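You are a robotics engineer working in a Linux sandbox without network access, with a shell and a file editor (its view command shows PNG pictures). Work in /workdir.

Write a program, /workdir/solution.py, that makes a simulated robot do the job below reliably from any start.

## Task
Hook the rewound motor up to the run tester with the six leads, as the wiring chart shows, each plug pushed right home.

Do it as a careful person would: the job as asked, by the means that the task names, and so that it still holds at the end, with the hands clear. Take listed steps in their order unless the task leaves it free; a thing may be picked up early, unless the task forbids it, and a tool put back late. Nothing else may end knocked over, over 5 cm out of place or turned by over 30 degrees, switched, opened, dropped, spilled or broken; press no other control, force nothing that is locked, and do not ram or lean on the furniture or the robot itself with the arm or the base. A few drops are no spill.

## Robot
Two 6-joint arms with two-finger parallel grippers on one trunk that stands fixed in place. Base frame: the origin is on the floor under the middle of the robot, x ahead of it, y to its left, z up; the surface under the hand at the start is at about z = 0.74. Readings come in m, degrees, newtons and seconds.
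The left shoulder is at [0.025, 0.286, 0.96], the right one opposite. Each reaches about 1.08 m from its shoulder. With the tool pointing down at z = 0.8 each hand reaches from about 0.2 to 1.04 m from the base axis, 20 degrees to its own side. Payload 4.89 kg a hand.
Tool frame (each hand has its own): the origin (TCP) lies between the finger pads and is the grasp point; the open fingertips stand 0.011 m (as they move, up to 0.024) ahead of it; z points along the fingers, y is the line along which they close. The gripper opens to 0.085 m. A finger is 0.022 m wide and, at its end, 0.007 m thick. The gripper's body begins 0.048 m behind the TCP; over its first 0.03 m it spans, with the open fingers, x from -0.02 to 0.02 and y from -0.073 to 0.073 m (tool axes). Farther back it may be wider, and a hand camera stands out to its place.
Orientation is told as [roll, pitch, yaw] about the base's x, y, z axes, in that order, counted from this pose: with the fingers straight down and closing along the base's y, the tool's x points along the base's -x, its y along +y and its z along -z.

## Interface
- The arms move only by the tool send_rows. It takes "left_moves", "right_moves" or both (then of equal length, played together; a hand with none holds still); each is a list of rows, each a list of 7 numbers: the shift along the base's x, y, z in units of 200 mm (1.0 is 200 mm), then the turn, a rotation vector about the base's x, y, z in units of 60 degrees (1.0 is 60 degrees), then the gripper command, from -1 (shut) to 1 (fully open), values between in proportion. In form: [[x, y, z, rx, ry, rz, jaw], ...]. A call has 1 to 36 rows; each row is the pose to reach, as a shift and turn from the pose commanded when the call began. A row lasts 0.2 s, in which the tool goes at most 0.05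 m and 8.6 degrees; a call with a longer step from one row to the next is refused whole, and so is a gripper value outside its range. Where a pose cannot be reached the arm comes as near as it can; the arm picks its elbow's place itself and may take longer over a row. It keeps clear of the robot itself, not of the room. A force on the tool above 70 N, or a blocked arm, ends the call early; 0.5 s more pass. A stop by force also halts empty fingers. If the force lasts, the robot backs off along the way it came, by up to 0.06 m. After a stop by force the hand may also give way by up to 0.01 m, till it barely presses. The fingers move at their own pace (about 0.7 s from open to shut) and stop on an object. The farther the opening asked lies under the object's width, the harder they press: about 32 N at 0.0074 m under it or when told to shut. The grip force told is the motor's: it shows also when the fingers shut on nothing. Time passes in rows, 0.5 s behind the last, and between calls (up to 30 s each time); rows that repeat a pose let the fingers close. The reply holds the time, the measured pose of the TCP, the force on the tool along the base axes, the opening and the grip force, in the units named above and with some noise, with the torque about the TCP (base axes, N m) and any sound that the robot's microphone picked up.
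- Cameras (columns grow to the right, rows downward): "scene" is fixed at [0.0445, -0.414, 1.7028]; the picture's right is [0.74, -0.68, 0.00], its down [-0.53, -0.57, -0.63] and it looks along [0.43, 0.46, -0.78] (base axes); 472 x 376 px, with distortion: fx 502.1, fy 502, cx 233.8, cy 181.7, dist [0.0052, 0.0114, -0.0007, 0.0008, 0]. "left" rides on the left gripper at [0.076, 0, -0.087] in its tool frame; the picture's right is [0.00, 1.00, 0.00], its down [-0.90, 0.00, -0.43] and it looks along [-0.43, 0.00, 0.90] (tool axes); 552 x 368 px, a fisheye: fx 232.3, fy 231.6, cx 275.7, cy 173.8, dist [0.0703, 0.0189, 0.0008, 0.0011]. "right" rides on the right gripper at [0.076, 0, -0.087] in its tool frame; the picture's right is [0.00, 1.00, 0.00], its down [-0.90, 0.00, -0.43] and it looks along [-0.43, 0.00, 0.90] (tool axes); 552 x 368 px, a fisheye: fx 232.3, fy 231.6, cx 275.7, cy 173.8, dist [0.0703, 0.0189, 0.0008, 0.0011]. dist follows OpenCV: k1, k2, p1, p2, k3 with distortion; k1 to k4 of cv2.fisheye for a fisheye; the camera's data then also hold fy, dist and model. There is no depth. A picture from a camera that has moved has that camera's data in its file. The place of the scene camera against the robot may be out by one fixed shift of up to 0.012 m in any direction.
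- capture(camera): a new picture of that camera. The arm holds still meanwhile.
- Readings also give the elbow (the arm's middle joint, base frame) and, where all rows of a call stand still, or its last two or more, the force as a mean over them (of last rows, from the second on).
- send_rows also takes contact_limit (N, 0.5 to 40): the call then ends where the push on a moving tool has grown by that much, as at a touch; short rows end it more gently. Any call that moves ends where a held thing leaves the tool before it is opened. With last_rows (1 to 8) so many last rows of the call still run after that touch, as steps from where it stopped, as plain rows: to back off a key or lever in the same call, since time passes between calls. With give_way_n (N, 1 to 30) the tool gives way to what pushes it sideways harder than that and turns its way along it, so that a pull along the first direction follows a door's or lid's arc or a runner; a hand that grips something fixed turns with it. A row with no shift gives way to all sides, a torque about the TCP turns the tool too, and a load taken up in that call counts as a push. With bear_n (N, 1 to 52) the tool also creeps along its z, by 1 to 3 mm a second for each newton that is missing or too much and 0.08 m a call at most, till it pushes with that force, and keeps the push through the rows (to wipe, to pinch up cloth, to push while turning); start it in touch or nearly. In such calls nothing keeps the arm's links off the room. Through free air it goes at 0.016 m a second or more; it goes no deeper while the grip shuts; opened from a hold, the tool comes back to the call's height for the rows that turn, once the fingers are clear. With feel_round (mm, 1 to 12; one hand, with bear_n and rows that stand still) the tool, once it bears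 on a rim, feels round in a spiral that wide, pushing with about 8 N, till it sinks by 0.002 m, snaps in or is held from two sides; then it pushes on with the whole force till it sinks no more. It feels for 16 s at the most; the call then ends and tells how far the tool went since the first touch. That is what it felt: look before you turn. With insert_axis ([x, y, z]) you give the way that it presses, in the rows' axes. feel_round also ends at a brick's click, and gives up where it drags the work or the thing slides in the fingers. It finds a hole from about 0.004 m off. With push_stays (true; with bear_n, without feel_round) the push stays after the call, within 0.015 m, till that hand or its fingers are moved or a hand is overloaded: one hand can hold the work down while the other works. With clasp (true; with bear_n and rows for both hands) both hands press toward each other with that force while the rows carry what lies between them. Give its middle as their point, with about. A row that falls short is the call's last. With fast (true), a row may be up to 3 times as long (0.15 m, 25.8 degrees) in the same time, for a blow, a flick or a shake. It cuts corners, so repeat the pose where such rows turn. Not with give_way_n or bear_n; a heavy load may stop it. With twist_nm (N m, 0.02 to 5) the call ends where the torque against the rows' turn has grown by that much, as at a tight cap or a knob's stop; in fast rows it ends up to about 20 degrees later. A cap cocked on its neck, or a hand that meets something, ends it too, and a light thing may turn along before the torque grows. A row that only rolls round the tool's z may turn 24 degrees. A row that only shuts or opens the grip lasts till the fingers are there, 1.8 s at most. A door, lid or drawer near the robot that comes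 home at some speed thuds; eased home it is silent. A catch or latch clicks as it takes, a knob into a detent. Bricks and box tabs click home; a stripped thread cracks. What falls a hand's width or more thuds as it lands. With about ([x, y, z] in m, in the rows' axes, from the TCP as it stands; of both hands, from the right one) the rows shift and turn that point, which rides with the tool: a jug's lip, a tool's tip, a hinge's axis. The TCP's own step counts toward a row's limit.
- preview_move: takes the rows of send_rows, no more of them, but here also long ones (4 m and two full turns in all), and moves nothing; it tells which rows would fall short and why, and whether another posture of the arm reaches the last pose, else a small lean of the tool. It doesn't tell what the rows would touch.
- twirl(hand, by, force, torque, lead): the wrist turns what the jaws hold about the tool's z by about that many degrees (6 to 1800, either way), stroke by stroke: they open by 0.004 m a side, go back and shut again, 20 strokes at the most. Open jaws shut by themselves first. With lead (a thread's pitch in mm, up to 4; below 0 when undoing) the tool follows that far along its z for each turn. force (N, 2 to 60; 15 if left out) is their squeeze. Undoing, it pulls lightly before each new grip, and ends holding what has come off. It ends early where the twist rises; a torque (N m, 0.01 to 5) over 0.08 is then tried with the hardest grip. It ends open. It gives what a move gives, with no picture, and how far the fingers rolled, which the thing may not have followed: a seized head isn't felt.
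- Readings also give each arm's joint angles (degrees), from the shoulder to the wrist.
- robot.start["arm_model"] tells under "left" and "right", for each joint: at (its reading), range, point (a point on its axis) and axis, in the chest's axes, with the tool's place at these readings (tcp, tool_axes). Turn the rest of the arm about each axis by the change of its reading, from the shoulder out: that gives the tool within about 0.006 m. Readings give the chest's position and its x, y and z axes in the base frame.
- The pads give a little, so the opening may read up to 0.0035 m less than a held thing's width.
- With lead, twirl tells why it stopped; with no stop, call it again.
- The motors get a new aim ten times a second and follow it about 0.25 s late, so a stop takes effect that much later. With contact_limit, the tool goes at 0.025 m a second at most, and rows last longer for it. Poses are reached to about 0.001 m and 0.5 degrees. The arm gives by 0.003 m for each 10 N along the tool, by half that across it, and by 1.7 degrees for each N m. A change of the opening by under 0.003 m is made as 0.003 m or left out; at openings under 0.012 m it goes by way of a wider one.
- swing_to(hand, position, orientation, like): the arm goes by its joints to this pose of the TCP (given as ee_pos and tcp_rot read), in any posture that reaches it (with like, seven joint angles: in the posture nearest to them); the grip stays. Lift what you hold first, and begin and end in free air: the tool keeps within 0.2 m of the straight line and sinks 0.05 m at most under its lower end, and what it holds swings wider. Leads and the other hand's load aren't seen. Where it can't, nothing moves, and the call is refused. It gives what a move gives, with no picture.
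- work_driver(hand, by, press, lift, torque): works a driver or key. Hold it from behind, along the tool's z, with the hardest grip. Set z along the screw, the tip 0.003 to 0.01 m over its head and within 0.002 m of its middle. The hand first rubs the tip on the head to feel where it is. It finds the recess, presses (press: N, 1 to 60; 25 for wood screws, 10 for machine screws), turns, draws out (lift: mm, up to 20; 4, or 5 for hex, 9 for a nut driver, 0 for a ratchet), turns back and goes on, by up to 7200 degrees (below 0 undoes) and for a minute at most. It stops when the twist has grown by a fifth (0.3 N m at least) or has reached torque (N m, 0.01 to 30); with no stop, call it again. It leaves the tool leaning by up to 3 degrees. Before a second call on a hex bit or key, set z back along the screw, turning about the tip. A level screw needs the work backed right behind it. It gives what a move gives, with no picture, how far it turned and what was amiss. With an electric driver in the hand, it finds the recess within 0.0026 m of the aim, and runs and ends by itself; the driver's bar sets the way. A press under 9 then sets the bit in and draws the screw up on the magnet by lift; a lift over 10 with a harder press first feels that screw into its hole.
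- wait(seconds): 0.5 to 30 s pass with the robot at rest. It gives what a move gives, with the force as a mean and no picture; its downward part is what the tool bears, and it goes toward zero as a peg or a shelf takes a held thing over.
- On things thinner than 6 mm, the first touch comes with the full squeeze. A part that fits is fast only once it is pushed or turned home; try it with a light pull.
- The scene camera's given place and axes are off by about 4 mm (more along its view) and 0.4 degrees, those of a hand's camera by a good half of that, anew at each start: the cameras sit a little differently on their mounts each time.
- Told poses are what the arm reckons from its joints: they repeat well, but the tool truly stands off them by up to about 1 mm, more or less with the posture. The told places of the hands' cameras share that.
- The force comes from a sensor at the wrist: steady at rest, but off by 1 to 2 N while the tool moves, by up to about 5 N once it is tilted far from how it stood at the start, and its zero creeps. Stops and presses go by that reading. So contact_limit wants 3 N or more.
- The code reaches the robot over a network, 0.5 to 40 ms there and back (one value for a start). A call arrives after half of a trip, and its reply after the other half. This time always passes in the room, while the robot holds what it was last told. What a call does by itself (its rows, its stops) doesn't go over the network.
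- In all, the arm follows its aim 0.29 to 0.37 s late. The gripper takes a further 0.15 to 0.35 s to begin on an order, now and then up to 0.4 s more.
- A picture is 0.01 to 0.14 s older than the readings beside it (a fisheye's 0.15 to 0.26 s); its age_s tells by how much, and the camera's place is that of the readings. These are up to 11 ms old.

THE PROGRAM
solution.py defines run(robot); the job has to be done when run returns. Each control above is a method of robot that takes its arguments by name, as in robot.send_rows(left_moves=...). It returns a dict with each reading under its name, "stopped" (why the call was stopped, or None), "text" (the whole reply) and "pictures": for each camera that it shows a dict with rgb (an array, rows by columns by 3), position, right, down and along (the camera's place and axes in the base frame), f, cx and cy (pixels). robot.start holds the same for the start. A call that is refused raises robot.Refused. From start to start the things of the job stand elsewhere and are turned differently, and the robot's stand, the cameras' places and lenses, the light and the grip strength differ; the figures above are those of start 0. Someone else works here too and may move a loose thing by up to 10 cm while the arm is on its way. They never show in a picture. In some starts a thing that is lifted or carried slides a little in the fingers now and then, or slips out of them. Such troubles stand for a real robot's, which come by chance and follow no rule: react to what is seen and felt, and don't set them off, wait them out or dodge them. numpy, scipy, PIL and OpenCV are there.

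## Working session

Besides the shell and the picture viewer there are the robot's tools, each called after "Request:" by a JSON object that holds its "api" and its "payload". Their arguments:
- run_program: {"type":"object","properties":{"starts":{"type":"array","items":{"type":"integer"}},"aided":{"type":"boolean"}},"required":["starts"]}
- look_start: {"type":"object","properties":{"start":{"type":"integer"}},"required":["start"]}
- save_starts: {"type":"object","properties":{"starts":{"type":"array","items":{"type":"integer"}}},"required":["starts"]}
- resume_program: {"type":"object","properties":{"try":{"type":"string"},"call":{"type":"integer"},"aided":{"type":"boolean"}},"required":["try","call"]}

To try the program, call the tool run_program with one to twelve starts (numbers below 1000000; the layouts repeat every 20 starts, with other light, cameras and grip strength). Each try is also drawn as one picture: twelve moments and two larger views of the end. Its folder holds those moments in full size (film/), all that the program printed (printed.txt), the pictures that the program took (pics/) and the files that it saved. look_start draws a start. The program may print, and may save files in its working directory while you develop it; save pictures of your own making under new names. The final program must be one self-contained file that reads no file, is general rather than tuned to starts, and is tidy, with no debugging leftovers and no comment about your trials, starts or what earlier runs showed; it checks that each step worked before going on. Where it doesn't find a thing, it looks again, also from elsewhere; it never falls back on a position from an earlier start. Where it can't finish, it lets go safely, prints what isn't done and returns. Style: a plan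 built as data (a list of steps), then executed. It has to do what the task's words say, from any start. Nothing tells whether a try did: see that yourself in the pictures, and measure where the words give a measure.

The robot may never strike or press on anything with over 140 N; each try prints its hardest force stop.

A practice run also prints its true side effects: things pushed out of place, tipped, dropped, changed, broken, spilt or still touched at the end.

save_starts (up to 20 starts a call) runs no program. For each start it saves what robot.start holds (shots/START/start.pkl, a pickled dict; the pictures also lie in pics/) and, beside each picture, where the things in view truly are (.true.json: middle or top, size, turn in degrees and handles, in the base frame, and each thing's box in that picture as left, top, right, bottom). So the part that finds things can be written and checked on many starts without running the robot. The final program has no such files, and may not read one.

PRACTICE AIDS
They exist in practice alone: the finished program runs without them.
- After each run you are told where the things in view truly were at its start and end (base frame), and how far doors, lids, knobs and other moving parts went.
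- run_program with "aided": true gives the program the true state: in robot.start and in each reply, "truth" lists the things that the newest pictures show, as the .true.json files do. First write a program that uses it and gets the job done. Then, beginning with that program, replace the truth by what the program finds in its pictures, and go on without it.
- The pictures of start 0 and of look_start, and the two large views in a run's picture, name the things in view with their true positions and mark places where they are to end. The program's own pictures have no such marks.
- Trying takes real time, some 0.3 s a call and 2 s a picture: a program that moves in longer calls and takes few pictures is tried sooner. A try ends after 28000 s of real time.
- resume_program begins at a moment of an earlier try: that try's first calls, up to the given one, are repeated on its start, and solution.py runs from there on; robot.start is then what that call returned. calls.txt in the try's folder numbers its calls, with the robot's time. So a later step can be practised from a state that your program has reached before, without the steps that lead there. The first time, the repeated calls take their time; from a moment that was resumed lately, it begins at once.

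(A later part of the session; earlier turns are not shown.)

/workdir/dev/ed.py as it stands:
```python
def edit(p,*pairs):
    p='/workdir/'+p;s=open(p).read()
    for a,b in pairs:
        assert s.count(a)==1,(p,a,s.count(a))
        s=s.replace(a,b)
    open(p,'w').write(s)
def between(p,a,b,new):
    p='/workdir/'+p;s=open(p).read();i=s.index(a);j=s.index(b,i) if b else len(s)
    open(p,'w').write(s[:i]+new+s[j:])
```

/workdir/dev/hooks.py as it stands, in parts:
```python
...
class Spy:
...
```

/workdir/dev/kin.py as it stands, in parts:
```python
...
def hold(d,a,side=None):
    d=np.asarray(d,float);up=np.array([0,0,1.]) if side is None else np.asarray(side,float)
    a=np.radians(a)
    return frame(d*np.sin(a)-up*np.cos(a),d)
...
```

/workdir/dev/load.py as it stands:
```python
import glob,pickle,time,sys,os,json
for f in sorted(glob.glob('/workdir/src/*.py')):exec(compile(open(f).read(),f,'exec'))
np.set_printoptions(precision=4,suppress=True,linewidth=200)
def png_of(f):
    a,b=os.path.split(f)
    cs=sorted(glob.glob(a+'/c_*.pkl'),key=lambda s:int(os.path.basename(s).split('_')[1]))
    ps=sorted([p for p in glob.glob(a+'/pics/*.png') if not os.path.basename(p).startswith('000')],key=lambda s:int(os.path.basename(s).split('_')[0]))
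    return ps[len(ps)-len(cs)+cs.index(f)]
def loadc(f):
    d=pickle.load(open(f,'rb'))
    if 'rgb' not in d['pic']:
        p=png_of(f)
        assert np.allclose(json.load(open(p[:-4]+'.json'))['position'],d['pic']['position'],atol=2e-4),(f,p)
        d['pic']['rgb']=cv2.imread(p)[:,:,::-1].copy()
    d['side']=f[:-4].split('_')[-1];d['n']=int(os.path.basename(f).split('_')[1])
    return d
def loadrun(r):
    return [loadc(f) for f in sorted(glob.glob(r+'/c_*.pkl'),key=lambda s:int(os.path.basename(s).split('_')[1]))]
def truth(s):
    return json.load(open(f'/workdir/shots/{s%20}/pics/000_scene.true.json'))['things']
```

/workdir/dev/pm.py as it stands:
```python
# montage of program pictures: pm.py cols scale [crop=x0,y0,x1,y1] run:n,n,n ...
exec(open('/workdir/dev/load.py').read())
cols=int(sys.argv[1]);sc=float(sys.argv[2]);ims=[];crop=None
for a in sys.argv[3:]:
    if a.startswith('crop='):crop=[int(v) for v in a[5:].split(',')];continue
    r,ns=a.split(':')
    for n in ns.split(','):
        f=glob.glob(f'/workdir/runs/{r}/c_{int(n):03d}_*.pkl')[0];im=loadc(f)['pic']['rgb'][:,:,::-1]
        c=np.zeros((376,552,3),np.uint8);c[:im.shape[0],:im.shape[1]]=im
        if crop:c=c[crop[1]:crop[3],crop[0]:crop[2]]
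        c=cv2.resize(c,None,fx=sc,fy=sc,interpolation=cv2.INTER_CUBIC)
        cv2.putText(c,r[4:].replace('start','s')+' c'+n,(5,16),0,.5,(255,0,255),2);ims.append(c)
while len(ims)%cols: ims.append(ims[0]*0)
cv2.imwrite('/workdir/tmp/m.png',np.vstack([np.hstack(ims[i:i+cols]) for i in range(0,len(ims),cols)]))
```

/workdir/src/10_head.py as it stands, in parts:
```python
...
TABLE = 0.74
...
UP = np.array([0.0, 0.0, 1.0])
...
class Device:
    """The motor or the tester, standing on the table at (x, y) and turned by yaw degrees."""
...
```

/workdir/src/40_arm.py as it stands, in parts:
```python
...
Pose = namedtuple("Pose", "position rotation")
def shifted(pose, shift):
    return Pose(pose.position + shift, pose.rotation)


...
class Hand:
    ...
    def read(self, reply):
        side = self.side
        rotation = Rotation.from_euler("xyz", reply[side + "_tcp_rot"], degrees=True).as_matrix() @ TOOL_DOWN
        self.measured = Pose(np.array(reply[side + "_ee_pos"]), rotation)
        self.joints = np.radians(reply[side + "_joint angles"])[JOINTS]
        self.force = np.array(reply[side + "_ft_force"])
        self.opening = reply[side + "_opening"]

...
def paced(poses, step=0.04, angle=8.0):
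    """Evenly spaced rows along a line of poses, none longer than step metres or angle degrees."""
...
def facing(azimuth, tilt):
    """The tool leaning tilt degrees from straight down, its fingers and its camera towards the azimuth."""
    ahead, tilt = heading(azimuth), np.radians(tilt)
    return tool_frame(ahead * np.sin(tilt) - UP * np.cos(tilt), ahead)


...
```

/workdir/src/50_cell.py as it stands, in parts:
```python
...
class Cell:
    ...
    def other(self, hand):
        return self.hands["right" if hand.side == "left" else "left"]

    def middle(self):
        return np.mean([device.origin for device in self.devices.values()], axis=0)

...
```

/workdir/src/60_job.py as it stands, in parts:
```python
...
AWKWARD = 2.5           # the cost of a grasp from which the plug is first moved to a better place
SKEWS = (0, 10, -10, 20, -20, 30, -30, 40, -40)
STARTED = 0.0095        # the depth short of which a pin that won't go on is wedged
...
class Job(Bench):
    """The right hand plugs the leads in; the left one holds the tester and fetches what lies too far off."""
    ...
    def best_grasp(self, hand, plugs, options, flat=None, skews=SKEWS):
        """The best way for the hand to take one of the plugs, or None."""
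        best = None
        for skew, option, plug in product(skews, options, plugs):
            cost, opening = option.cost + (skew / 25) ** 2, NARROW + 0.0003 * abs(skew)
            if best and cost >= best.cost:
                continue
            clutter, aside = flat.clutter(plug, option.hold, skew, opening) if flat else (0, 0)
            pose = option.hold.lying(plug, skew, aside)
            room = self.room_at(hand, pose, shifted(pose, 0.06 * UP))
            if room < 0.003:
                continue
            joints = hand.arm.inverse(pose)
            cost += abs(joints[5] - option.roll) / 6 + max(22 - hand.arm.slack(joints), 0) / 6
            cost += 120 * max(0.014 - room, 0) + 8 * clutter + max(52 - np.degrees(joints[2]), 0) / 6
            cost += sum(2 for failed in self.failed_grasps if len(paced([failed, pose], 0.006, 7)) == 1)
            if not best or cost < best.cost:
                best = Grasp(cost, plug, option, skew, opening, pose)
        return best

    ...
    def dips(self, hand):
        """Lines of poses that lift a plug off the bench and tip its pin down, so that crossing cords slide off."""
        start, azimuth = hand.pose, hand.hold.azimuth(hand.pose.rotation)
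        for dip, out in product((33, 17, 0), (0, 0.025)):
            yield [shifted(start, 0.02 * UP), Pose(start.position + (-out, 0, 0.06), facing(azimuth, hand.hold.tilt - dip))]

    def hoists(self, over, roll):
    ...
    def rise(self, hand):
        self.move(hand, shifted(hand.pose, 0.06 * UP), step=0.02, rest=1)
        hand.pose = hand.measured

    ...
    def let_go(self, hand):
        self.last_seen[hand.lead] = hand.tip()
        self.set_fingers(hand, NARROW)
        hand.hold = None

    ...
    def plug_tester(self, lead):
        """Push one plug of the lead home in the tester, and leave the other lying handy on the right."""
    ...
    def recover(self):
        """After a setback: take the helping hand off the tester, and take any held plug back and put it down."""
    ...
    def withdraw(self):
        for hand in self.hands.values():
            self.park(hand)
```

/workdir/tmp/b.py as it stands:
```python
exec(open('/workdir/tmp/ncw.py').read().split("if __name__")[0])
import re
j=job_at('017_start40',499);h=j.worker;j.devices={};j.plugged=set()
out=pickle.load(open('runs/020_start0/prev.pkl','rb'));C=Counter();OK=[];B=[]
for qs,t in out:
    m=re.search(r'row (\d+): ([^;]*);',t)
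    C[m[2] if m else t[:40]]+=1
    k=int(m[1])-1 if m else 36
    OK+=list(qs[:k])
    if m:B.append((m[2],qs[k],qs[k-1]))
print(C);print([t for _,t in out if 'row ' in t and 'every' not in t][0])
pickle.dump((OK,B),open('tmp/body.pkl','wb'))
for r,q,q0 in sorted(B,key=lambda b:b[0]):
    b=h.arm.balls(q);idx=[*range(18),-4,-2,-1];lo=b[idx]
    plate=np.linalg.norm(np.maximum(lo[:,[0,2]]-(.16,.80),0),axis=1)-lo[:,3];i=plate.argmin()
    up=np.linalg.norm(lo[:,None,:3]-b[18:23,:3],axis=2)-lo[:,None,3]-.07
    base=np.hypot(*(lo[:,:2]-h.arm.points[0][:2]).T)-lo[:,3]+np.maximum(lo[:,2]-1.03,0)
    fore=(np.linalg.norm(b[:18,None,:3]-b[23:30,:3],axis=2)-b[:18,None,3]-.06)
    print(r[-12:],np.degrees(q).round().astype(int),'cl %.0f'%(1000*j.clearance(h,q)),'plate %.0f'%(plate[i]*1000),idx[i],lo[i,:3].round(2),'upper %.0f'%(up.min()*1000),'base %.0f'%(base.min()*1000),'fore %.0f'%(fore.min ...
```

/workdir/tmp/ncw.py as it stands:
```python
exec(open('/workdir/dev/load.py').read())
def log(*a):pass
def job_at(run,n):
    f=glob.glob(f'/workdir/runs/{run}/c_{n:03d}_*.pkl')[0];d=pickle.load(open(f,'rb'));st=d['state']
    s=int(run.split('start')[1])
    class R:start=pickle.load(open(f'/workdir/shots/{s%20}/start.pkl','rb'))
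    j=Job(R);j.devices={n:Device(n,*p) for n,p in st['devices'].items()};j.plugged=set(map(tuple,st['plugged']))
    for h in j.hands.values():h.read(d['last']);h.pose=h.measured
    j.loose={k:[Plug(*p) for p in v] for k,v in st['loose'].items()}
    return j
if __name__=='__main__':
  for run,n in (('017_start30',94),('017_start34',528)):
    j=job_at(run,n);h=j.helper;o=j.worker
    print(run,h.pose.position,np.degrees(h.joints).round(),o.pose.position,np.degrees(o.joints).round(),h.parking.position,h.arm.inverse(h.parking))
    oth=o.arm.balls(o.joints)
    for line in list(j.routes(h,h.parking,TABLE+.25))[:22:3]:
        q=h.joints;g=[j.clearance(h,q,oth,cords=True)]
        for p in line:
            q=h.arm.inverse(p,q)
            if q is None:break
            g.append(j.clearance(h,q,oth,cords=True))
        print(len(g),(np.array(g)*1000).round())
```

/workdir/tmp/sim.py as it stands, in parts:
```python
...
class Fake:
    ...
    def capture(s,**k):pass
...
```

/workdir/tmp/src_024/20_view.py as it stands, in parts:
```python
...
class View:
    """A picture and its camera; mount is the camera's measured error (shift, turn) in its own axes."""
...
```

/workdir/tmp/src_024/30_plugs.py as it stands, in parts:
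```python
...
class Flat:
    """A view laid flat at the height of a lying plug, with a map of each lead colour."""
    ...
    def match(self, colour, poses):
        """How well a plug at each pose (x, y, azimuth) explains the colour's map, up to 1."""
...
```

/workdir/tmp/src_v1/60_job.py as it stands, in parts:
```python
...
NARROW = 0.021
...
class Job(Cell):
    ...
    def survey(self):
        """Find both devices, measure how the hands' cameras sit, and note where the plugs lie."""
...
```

View /workdir/tmp/m.png

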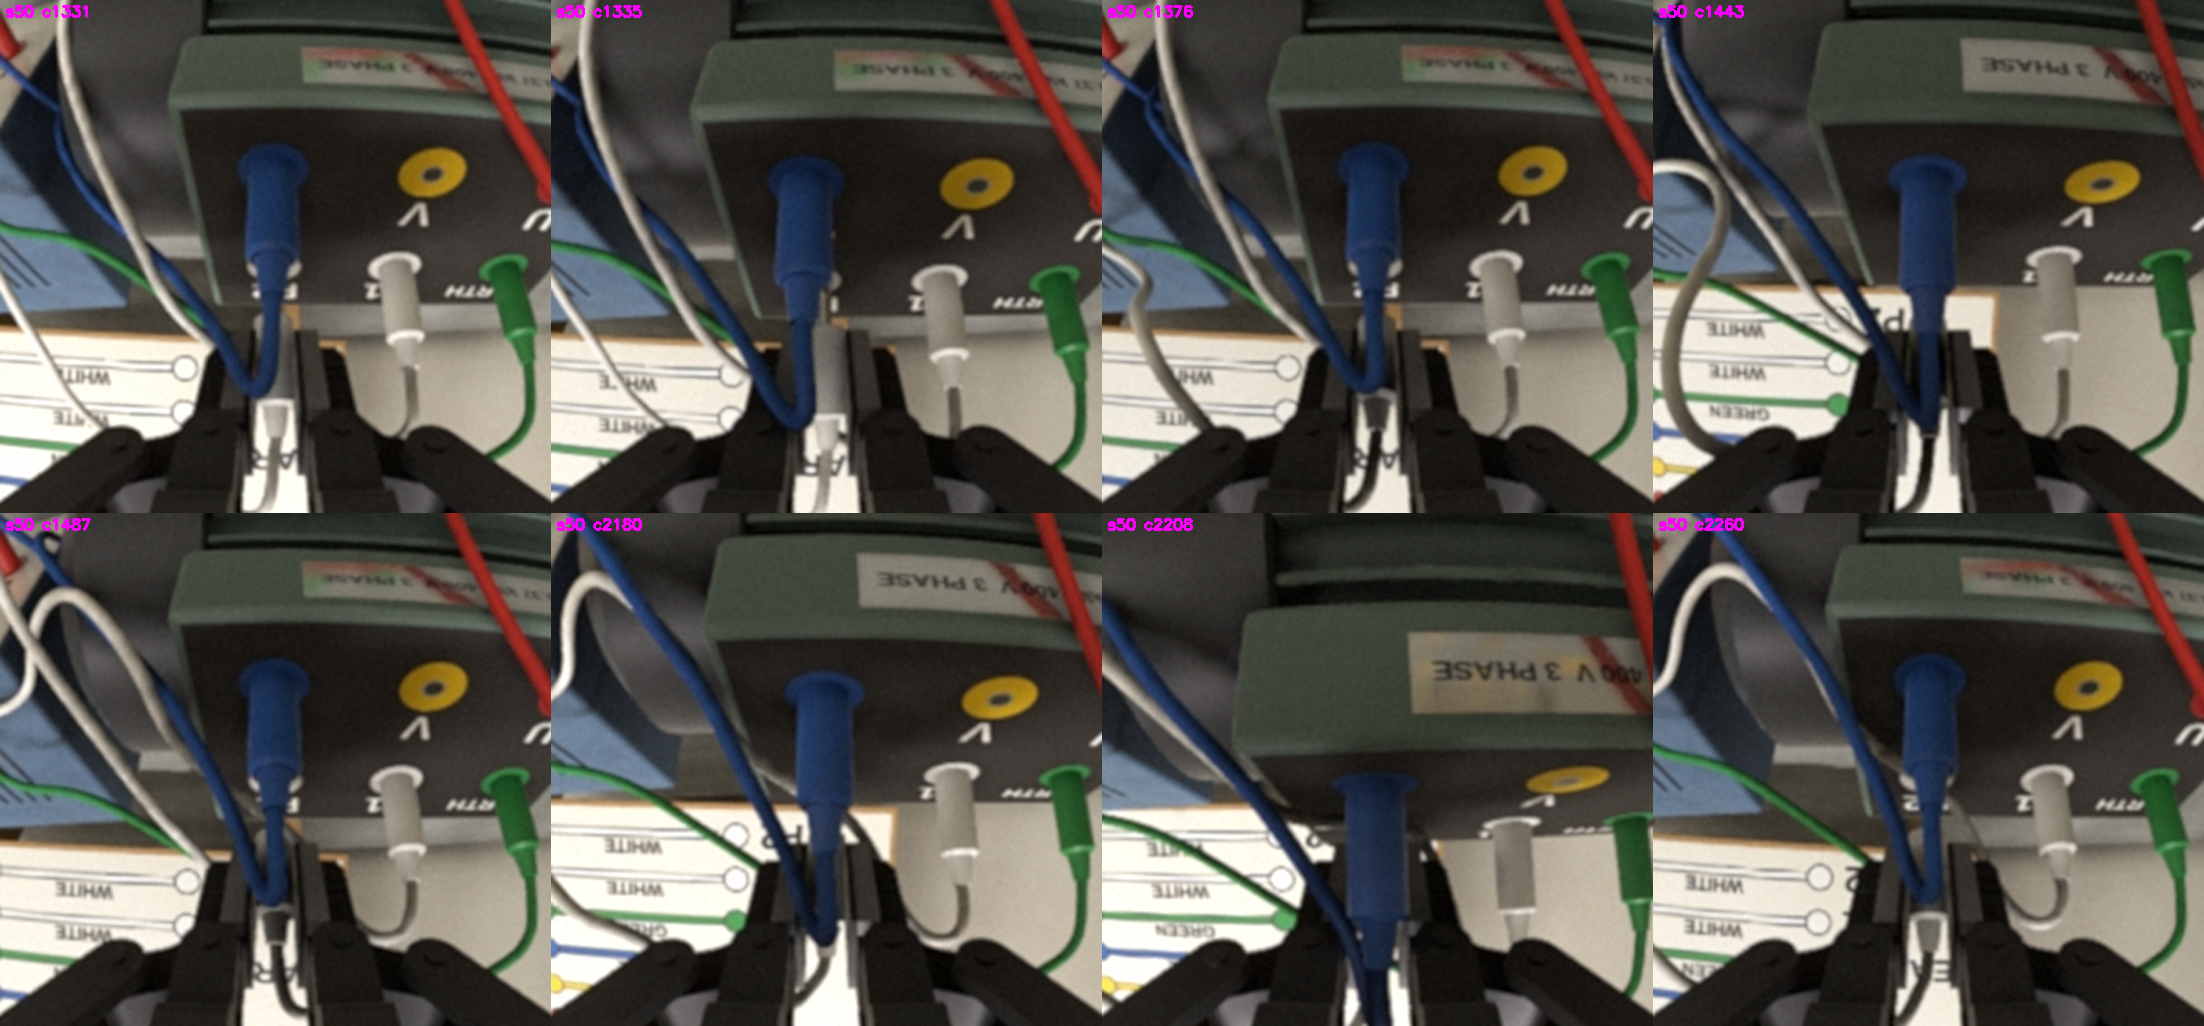

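```bash
cd /workdir && awk '/plug_motor second white/{f=1} f' runs/028_start50/log.txt | grep -E "check motor|feel_round|\] grasp|\] shown second white \[\(" -B0 | sed 's/array//g; s/np.float[0-9]*//g' | cut -c9-235 | head -60; python - <<'E'
import pickle,glob
for n in (1209-1,1331,1376,1443,1487,1622,2180,2260):
    f=glob.glob(f'/workdir/runs/028_start50/c_{n:03d}_*.pkl')
    if f:
        d=pickle.load(open(f[0],'rb'));print(n,d['state']['devices']['motor'],d['last']['right_ee_pos'],d['last']['right_ft_force'])
E
```

```text
c1305 t=2036.1] check motor ['P2'] 1 [-0.1381  0.1841 -0.0415]

c1310 t=2045.0] shown second white [(([ 0.5902, -0.3967]), -78, 0.94)]
c1310 t=2045.0] grasp right 1.23 [ 0.5902 -0.3967] -78 tilt 55 spin 0 skew -20 ((0.0), 0)

c1332 t=2087.6]   send R2 p=[0.7621, 0.1221, 0.9381] r=[0.2, -35.7, -4.9] F=[2.3, -1.5, 7.9] o=0.0117 {'bear_n': 10, 'feel_round': 5} ['the right tool went since the first touch: [0.003, 0.0039, -0.0042]']

c1350 t=2115.3] check motor ['P2'] 1 [0.096  0.1655 0.1305]

c1355 t=2124.2] shown second white [(([ 0.5869, -0.3942]), -98, 0.96), (([ 0.6279, -0.3465]), -5, 0.76)]
c1355 t=2124.2] grasp right 1.25 [ 0.5869 -0.3942] -98 tilt 55 spin 0 skew -10 ((0.0), 0)

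c1377 t=2166.6]   send R2 p=[0.7605, 0.1135, 0.9359] r=[0.7, -35.7, -5.8] F=[1.9, 3.1, 6.6] o=0.0117 {'bear_n': 10, 'feel_round': 5} ['the right tool went since the first touch: [0.0016, -0.0053, -0.0055]']

c1395 t=2193.8] check motor ['P2'] 1 [-0.0133  0.4592  0.1485]

c1400 t=2203.1] shown second white [(([ 0.5848, -0.3888]), -105, 0.96)]
c1400 t=2203.1] grasp right 0.06 [ 0.5848 -0.3888] -105 tilt 35 spin 0 skew 0 ((0.0), 0)

c1422 t=2226.6] shown second white [(([ 0.6174, -0.4106]), -95, 0.97), (([ 0.6652, -0.3654]), -9, 0.66)]
c1422 t=2226.6] grasp right 1.81 [ 0.6174 -0.4106] -95 tilt 45 spin 0 skew 0 ((0.0), 0)

c1444 t=2269.0]   send R2 p=[0.7579, 0.1126, 0.9334] r=[0.4, -46.0, -6.9] F=[4.1, 1.7, 7.4] o=0.0117 {'bear_n': 10, 'feel_round': 5} ['the right tool went since the first touch: [0.0009, -0.0055, -0.0027]']

c1461 t=2295.5] check motor ['P2'] 1 [0.0594 0.1454 0.0956]

c1466 t=2304.6] shown second white [(([ 0.645 , -0.4419]), 170, 0.95)]
c1466 t=2304.6] grasp right 1.65 [ 0.645  -0.4419] 170 tilt 55 spin 0 skew 0 ((0.0), 0)

c1488 t=2348.1]   send R2 p=[0.7637, 0.1175, 0.9321] r=[0.1, -35.7, -1.3] F=[-0.7, -0.9, 7.6] o=0.0117 {'bear_n': 10, 'feel_round': 5} ['the right tool went since the first touch: [0.0051, -0.0006, -0.0084]']

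c1518 t=2386.0] check motor ['P2'] 1 [ 0.1406 -0.0235  0.0987]

c1529 t=2400.7] shown second white [(([ 0.7175, -0.3918]), 74, 0.79)]

c1532 t=2403.6] shown second white [(([ 0.7165, -0.3913]), 79, 0.82)]
c1532 t=2403.6] grasp right 1.18 [ 0.7165 -0.3913] 79 tilt 35 spin 0 skew -10 ((0.06447265), 0)

c1565 t=2445.7] shown second white [(([ 0.6069, -0.3813]), 172, 0.84)]

c1569 t=2452.6] shown second white [(([ 0.6059, -0.3818]), 170, 0.84)]
c1569 t=2452.6] grasp right 9.91 [ 0.6059 -0.3818] 170 tilt 45 spin 0 skew 0 ((0.9525234), 0.0033)

c1572 t=2455.1] shown second white [(([ 0.6059, -0.3818]), 171, 0.86)]
c1572 t=2455.1] grasp right 7.85 [ 0.6059 -0.3818] 171 tilt 35 spin 0 skew 10 ((0.93197656), 0.0033)

c1597 t=2498.7] check motor ['P2'] 1 [-0.0211 -0.0291 -0.0261]

c1602 t=2508.0] shown second white [(([ 0.6406, -0.2778]), -142, 0.8)]
c1602 t=2508.0] grasp right 3.74 [ 0.6406 -0.2778] -142 tilt 45 spin 0 skew -30 ((0.0), 0)

c1623 t=2548.8]   send R2 p=[0.761, 0.1143, 0.9328] r=[0.6, -45.5, -4.8] F=[2.7, 2.4, 6.9] o=0.0117 {'bear_n': 10, 'feel_round': 5} ['the right tool went since the first touch: [0.0047, -0.0038, -0.0064]']

c1641 t=2576.2] check motor ['P2'] 1 [0.1035 0.2782 0.1754]

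c1646 t=2586.1] shown second white [(([ 0.6383, -0.2744]), -170, 0.88)]
c1646 t=2586.1] grasp right 7.81 [ 0.6383 -0.2744] -170 tilt 35 spin 0 skew 0 ((0.94748044), 0)

c1671 t=2626.8] shown second white [(([ 0.6783, -0.2698]), -144, 0.8)]

1208 [ 0.75632946  0.16096142 -4.24965861] [0.7631, 0.1647, 0.9454] [0.5, -0.7, 0.7]
1331 [ 0.75632946  0.16096142 -4.24965861] [0.7591, 0.1185, 0.9457] [0.4, -0.2, 1.1]
1376 [ 0.75632946  0.16096142 -4.24965861] [0.7593, 0.1188, 0.946] [0.9, -0.6, 0.3]
1443 [ 0.75632946  0.16096142 -4.24965861] [0.757, 0.1181, 0.9416] [1.0, -0.4, 1.2]
1487 [ 0.75632946  0.16096142 -4.24965861] [0.7588, 0.118, 0.9453] [0.4, -0.8, 1.2]
1622 [ 0.75632946  0.16096142 -4.24965861] [0.7563, 0.1182, 0.9415] [0.7, -0.6, 0.2]
2180 [ 0.75632946  0.16096142 -4.24965861] [0.7577, 0.1183, 0.9408] [1.1, -0.6, 0.4]
2260 [ 0.75816399  0.16435252 -1.55476284] [0.7634, 0.122, 0.9455] [0.9, -0.7, -0.2]
```

```bash
cd /workdir && for r in 023 024 028; do python dev/ins.py $r; done > tmp/ins.txt; python - <<'E'
import re,numpy as np,collections
S=collections.OrderedDict();cur=None
for l in open('/workdir/tmp/ins.txt'):
    if l.startswith('##'):cur=l.split()[1];S[cur]=[];continue
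    m=re.match(r'(\d+) (\w+) (.{8}).*?t(\d+) s(\S+) k(\S+) feel +(\d+)s (\w+) \[(.*?)\]',l)
    if not m:print('??',l);continue
    v=[float(a) for a in m[9].split()]
    S[cur].append((m[2],m[3].split()[0],int(m[4]),int(m[5]),int(m[6]),int(m[7]),m[8],v,'NOSNAP' in l))
for k,v in S.items():
    print(k[4:],' '.join(f"{x[1][:1]}:{x[5]}s"+('!' if x[8] else f"({x[7][0]:.1f},{x[7][1]:.1f})") for x in v if x[0]=='motor'))
for kind in('motor','tester'):
    A=[x for v in S.values() for x in v if x[0]==kind]
    print(kind,len(A),'direct',sum(x[5]<=5 for x in A),'spiral',sum(x[5]>5 and not x[8] for x in A),'fail',sum(x[8] for x in A))
    for t in (55,45,35,28):
        B=[x for x in A if x[2]==t]
        if B:print(' tilt',t,len(B),'direct',sum(x[5]<=5 for x in B),'fail',sum(x[8] for x in B))
    D=np.array([x[7] for x in A if x[5]<=5 and not x[8]]);P=np.array([x[7] for x in A if x[5]>5 and not x[8]])
    print(D.mean(0).round(2),D.std(0).round(2),P.mean(0).round(2),P.std(0).round(2))
E
```

```text
start21 r:5s(0.2,-0.4) y:5s(-0.0,0.0) b:10s(-0.6,-0.8) g:5s(0.2,-0.8) f:4s(0.4,0.0) s:4s(0.5,-0.5)
start23 r:7s(-1.1,1.3) y:6s(-0.1,0.5) b:4s(0.5,0.5) g:4s(0.2,0.7) f:4s(-0.5,0.7) s:4s(0.6,1.1)
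start25 r:7s(2.2,1.1) y:8s(1.2,1.0) b:4s(1.1,1.4) g:4s(0.4,1.6) f:4s(0.6,1.5) s:4s(0.9,1.3)
start26 r:4s(1.1,-0.1) y:9s(-3.7,1.1) b:5s(1.6,0.3) g:4s(0.7,0.8) f:8s(2.6,-0.3) s:6s(0.9,0.2)
start27 r:4s(0.2,-1.3) y:4s(0.4,-0.9) b:3s(-0.0,-0.6) g:4s(-0.3,-0.9) f:4s(1.2,-1.1) s:3s(-0.3,-0.7)
start28 r:6s(0.8,-1.5) y:9s(0.9,-1.1) b:4s(0.2,-1.2) g:4s(-0.2,-1.2) f:19s! f:10s(-0.2,-2.2) s:4s(0.5,-1.1)
start31 r:19s! r:4s(0.1,-0.0) y:4s(0.4,-0.4) b:11s(1.3,-0.8) g:3s(0.2,-0.4) f:4s(0.2,-0.5) s:4s(0.4,0.1)
start32 r:4s(1.0,-0.7) y:4s(0.1,-0.9) b:6s(1.3,-1.2) g:13s(-0.8,-0.5) f:3s(0.4,-0.3) s:3s(1.5,-0.8)
start35 r:3s(0.9,-0.4) y:3s(1.5,-0.6) b:10s(0.8,-1.9) g:4s(0.5,-1.0) f:5s(-0.1,-1.0) s:4s(1.1,-0.5)
start36 r:3s(0.5,-0.2) y:5s(0.7,-0.5) b:4s(0.8,-0.7) g:19s(1.8,-0.1) f:5s(0.4,-0.5) s:4s(0.9,-0.5)
start38 r:18s! r:5s(0.3,-0.9) y:5s(0.2,-0.1) b:4s(0.0,-0.5) g:4s(-0.2,-0.8) f:4s(0.8,-0.9) s:3s(0.1,-0.7)
start42 r:18s! r:5s(0.7,-0.8) y:4s(0.6,-0.5) b:4s(0.8,-0.8) f:12s(0.4,-1.2) s:6s(0.7,-1.4)
start44 r:11s(0.7,-1.0) y:5s(0.0,-0.6) b:4s(0.3,-0.3) g:4s(0.2,-0.4) f:5s(-0.1,-0.1) s:4s(0.6,-0.8)
start50 r:18s! r:11s(1.5,-1.0) b:4s(-0.3,-0.8) g:4s(1.0,-0.3) f:14s(0.8,-0.4) s:18s! s:18s! s:18s! s:18s! s:18s! s:4s! s:5s(0.9,-0.9)
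start54 r:14s(0.7,0.1) y:11s(-0.7,-0.3) b:6s(0.0,0.5) g:3s(0.3,0.3) f:4s(0.4,0.5) s:4s(0.1,0.6)
start57 r:18s! r:5s(-1.8,1.7) y:4s(-0.0,1.0) b:5s(0.7,1.1) g:4s(0.5,1.2) f:11s(0.7,0.2) s:12s(-0.1,1.4)
start59 r:11s(1.4,-1.0) y:4s(1.0,-0.2) b:3s(1.3,-0.1) g:5s(1.0,-0.5) f:5s(1.4,0.0) s:5s(1.2,-0.3)
start60 r:5s(-0.1,1.2) y:4s(0.3,1.5) b:4s(0.4,1.8) g:4s(0.2,1.4) f:4s(0.4,1.1) s:5s(0.4,1.6)
start69 r:4s(0.3,0.9) y:12s(-1.5,1.4) b:11s(-0.8,0.6) g:4s(0.8,1.0) f:5s(0.4,1.3) s:5s(0.5,1.6)
start73 r:4s(1.1,-0.8) y:4s(0.6,-0.7) b:5s(0.6,-0.5) g:10s(-1.2,-0.5) f:4s(0.5,-0.2) s:4s(1.0,-0.0)
motor 130 direct 89 spiral 30 fail 12
 tilt 55 126 direct 88 fail 9
 tilt 45 4 direct 1 fail 3
[ 0.47 -0.05 -9.54] [0.51 0.85 1.86] [  0.33  -0.26 -11.51] [1.25 1.   2.72]
tester 120 direct 28 spiral 91 fail 1
 tilt 55 5 direct 3 fail 0
 tilt 45 102 direct 22 fail 1
 tilt 35 5 direct 2 fail 0
[ 9.56  0.53 -1.13] [3.2  1.24 0.43] [12.07  0.5   0.2 ] [2.02 1.08 1.21]
```

```bash
cd /workdir && grep "cap " runs/028_start50/log.txt | sed 's/.* c\([0-9]*\) .*cap/\1/' | awk '$1>295&&$1<335' | tr '\n' ' '; python dev/pm.py 3 1.3 028_start50:308,315,321
```

```text
305 right 308 right 315 right 321 scene 326 right 333 left 
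```

View /workdir/tmp/m.png

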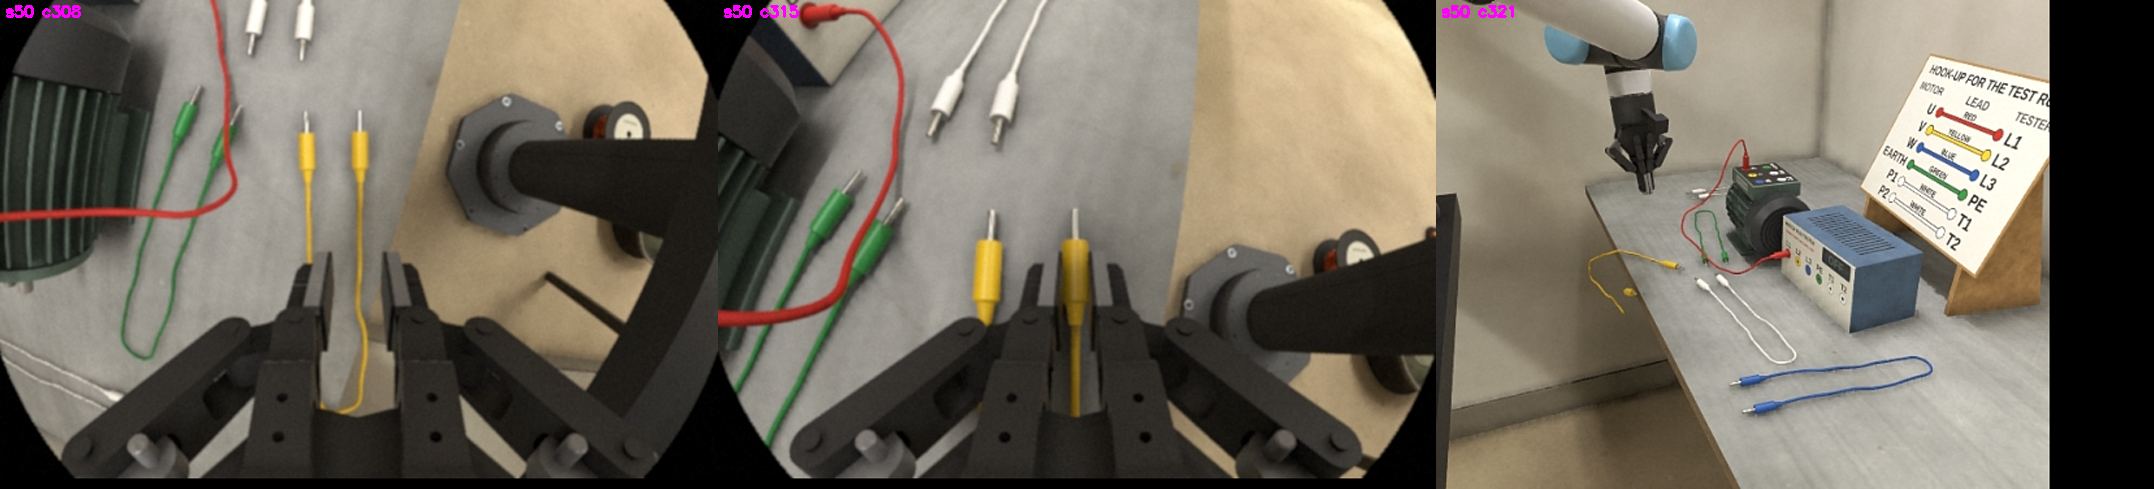

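```bash
cd /workdir && cat > tmp/edge.py <<'E'
__name__='x'
exec(open('/workdir/tmp/ncw.py').read())
import re
seen=set()
for r in sorted(glob.glob('/workdir/runs/02[348]_start*')):
    s=int(r.split('start')[1]);run=os.path.basename(r)
    fs=sorted(glob.glob(r+'/c_*.pkl'),key=lambda s:int(os.path.basename(s).split('_')[1]))
    st=[pickle.load(open(f,'rb'))['state'] for f in fs[:25]];st=[x for x in st if x['loose'].get('red')][0]
    devs=[Device(n,*p) for n,p in st['devices'].items()];mid=np.mean([d.origin for d in devs],axis=0)
    E=[]
    for f in fs[:2]:
        d=loadc(f);v=View(d['pic'],st['mounts'][d['side']]);fl=Flat(v,v.position,0.36,devs,z=TABLE)
        light=fl.rgb.min(-1);g=fl.seen&(np.ptp(fl.rgb,axis=-1)<0.14*light);g&=light>0.6*np.median(light[g])
        g=cv2.morphologyEx(g.astype(np.uint8),cv2.MORPH_CLOSE,np.ones((15,15)));g=cv2.morphologyEx(g,cv2.MORPH_OPEN,np.ones((41,41)))
        cols=[c for c in range(200,520,10) if g[:,c].any()]
        E+= [fl.grid.xs[np.argmax(g[:,c])] for c in cols]
    e=np.median(E)
    out=[]
    for t in truth(s):
        if t['name'].endswith('lead') and min(c[0] for c in t['corners'])-e<0.06:out.append(f"{t['name'][:3]} cord {min(c[0] for c in t['corners'])-e:.2f}")
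        if t['name'].endswith('plug') and t['centre'][0]-e<0.11:out.append(f"{t['name'][:1]}{t['centre'][0]-e:.2f}")
    print(s%20,'edge %.3f rel %.3f'%(e,e-mid[0]),*out)
E
python tmp/edge.py | sort -n
```

```text
0 edge 0.277 rel -0.257 yel cord 0.05 y0.06 y0.04 whi cord 0.06 w0.05 w0.08
1 edge 0.414 rel -0.275 yel cord 0.04 y0.10 y0.06 whi cord 0.06 w0.05 w0.08
2 edge 0.365 rel -0.257 yel cord 0.06 y0.10 y0.06 whi cord -0.03 w0.03 w0.07
3 edge 0.366 rel -0.290 yel cord 0.04 y0.09 y0.05 b0.07 b0.07 w0.07 w0.10
4 edge 0.365 rel -0.284 whi cord 0.06 w0.05 w0.08
5 edge 0.314 rel -0.289 yel cord -0.04 y0.09 y0.05 whi cord 0.06 w0.07 w0.11
6 edge 0.366 rel -0.294 gre cord 0.02 g0.10 whi cord -0.00 w0.06 w0.10
7 edge 0.281 rel -0.278 yel cord 0.03 y0.06 y0.02 g0.09 whi cord 0.06 w0.05 w0.09
8 edge 0.365 rel -0.253 y0.10 y0.06 b0.08 b0.07 whi cord -0.06 w0.07 w0.10
9 edge 0.278 rel -0.249 yel cord -0.06 y0.06 y0.03 whi cord -0.05 w0.03 w0.07
10 edge 0.465 rel -0.281 yel cord -0.02 y0.08 y0.05 b0.09 b0.11 w0.11
11 edge 0.415 rel -0.272 red cord 0.05 yel cord 0.05 y0.08 y0.04 whi cord 0.06 w0.06 w0.10
12 edge 0.366 rel -0.292 yel cord 0.02 y0.06 y0.02 whi cord 0.05 w0.04 w0.07
13 edge 0.275 rel -0.277 yel cord -0.02 y0.08 y0.04 whi cord -0.00 w0.03 w0.07
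14 edge 0.279 rel -0.254 yel cord 0.04 y0.09 y0.05 whi cord -0.02 w0.05 w0.09
15 edge 0.366 rel -0.292 whi cord -0.05 w0.05 w0.09
16 edge 0.277 rel -0.288 yel cord 0.03 y0.09 y0.05 whi cord 0.04 w0.04 w0.08
17 edge 0.315 rel -0.263 yel cord 0.05 y0.09 y0.05 w0.07 w0.09
18 edge 0.365 rel -0.281 y0.10 y0.06 whi cord 0.04 w0.04 w0.07
19 edge 0.364 rel -0.282 yel cord -0.02 y0.10 y0.06 whi cord -0.06 w0.05 w0.09
```

```bash
cd /workdir && python - <<'E'
exec(open('/workdir/dev/ed.py').read())
edit('src/60_job.py',
("""        best = None
        for skew, option, plug in product(skews, options, plugs):
            cost, opening = option.cost + (skew / 25) ** 2, NARROW + 0.0003 * abs(skew)
""","""        best, brink = None, self.middle()[0] - BRINK
        for skew, option, plug in product(skews, options, plugs):
            inland = max(min(plug.centre[0], brink) - min(other.centre[0] for other in plugs), 0)
            cost, opening = option.cost + (skew / 25) ** 2 - min(40 * inland, 1.2), NARROW + 0.0003 * abs(skew)
"""),
("""SKEWS = (0,""","""BRINK = 0.15            # how far in front of the devices the strip along the bench's edge begins
SKEWS = (0,"""),
("""        for dip, out in product((33, 17, 0), (0, 0.025)):
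            yield [shifted(start, 0.02 * UP), Pose(start.position + (-out, 0, 0.06), facing(azimuth, hand.hold.tilt - dip))]
""","""        inland = np.clip(self.middle()[0] - BRINK - start.position[0], 0, 0.04)
        for dip, x in product((33, 17, 0), (inland, 0, -0.025)):
            yield [shifted(start, 0.02 * UP), Pose(start.position + (x, 0, 0.06), facing(azimuth, hand.hold.tilt - dip))]
"""))
E
cat > tmp/x.py <<'E'
class Dropped(Exception):pass
_carry=Job.carry
def carry(s,hand,line,**k):
    rows=paced([hand.pose,*line],0.033);n=next((i for i,p in enumerate(rows) if p.position[2]>0.885),None)
    if n is None:return _carry(s,hand,line,**k)
    _carry(s,hand,rows[:n+1],**k);s.let_go(hand);s.robot.wait(seconds=2);s.rise(hand);raise Dropped
Job.carry=carry
def run(robot):
    global BRINK
    j=Job(Spy(robot));j.survey()
    if BASE:BRINK=0.5
    for lead in ('yellow','first white'):
        try:j.plug_tester(lead)
        except Dropped:print(lead[:1],(j.last_seen[lead]-j.middle()).round(2),end=' ')
        except Setback as e:print(lead,e);j.recover()
    j.withdraw();j.robot.capture(camera='scene')
E
echo BASE=False > tmp/b.py; sh dev/build.sh tmp/b.py tmp/x.py
```

```text
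1766 solution.py
```

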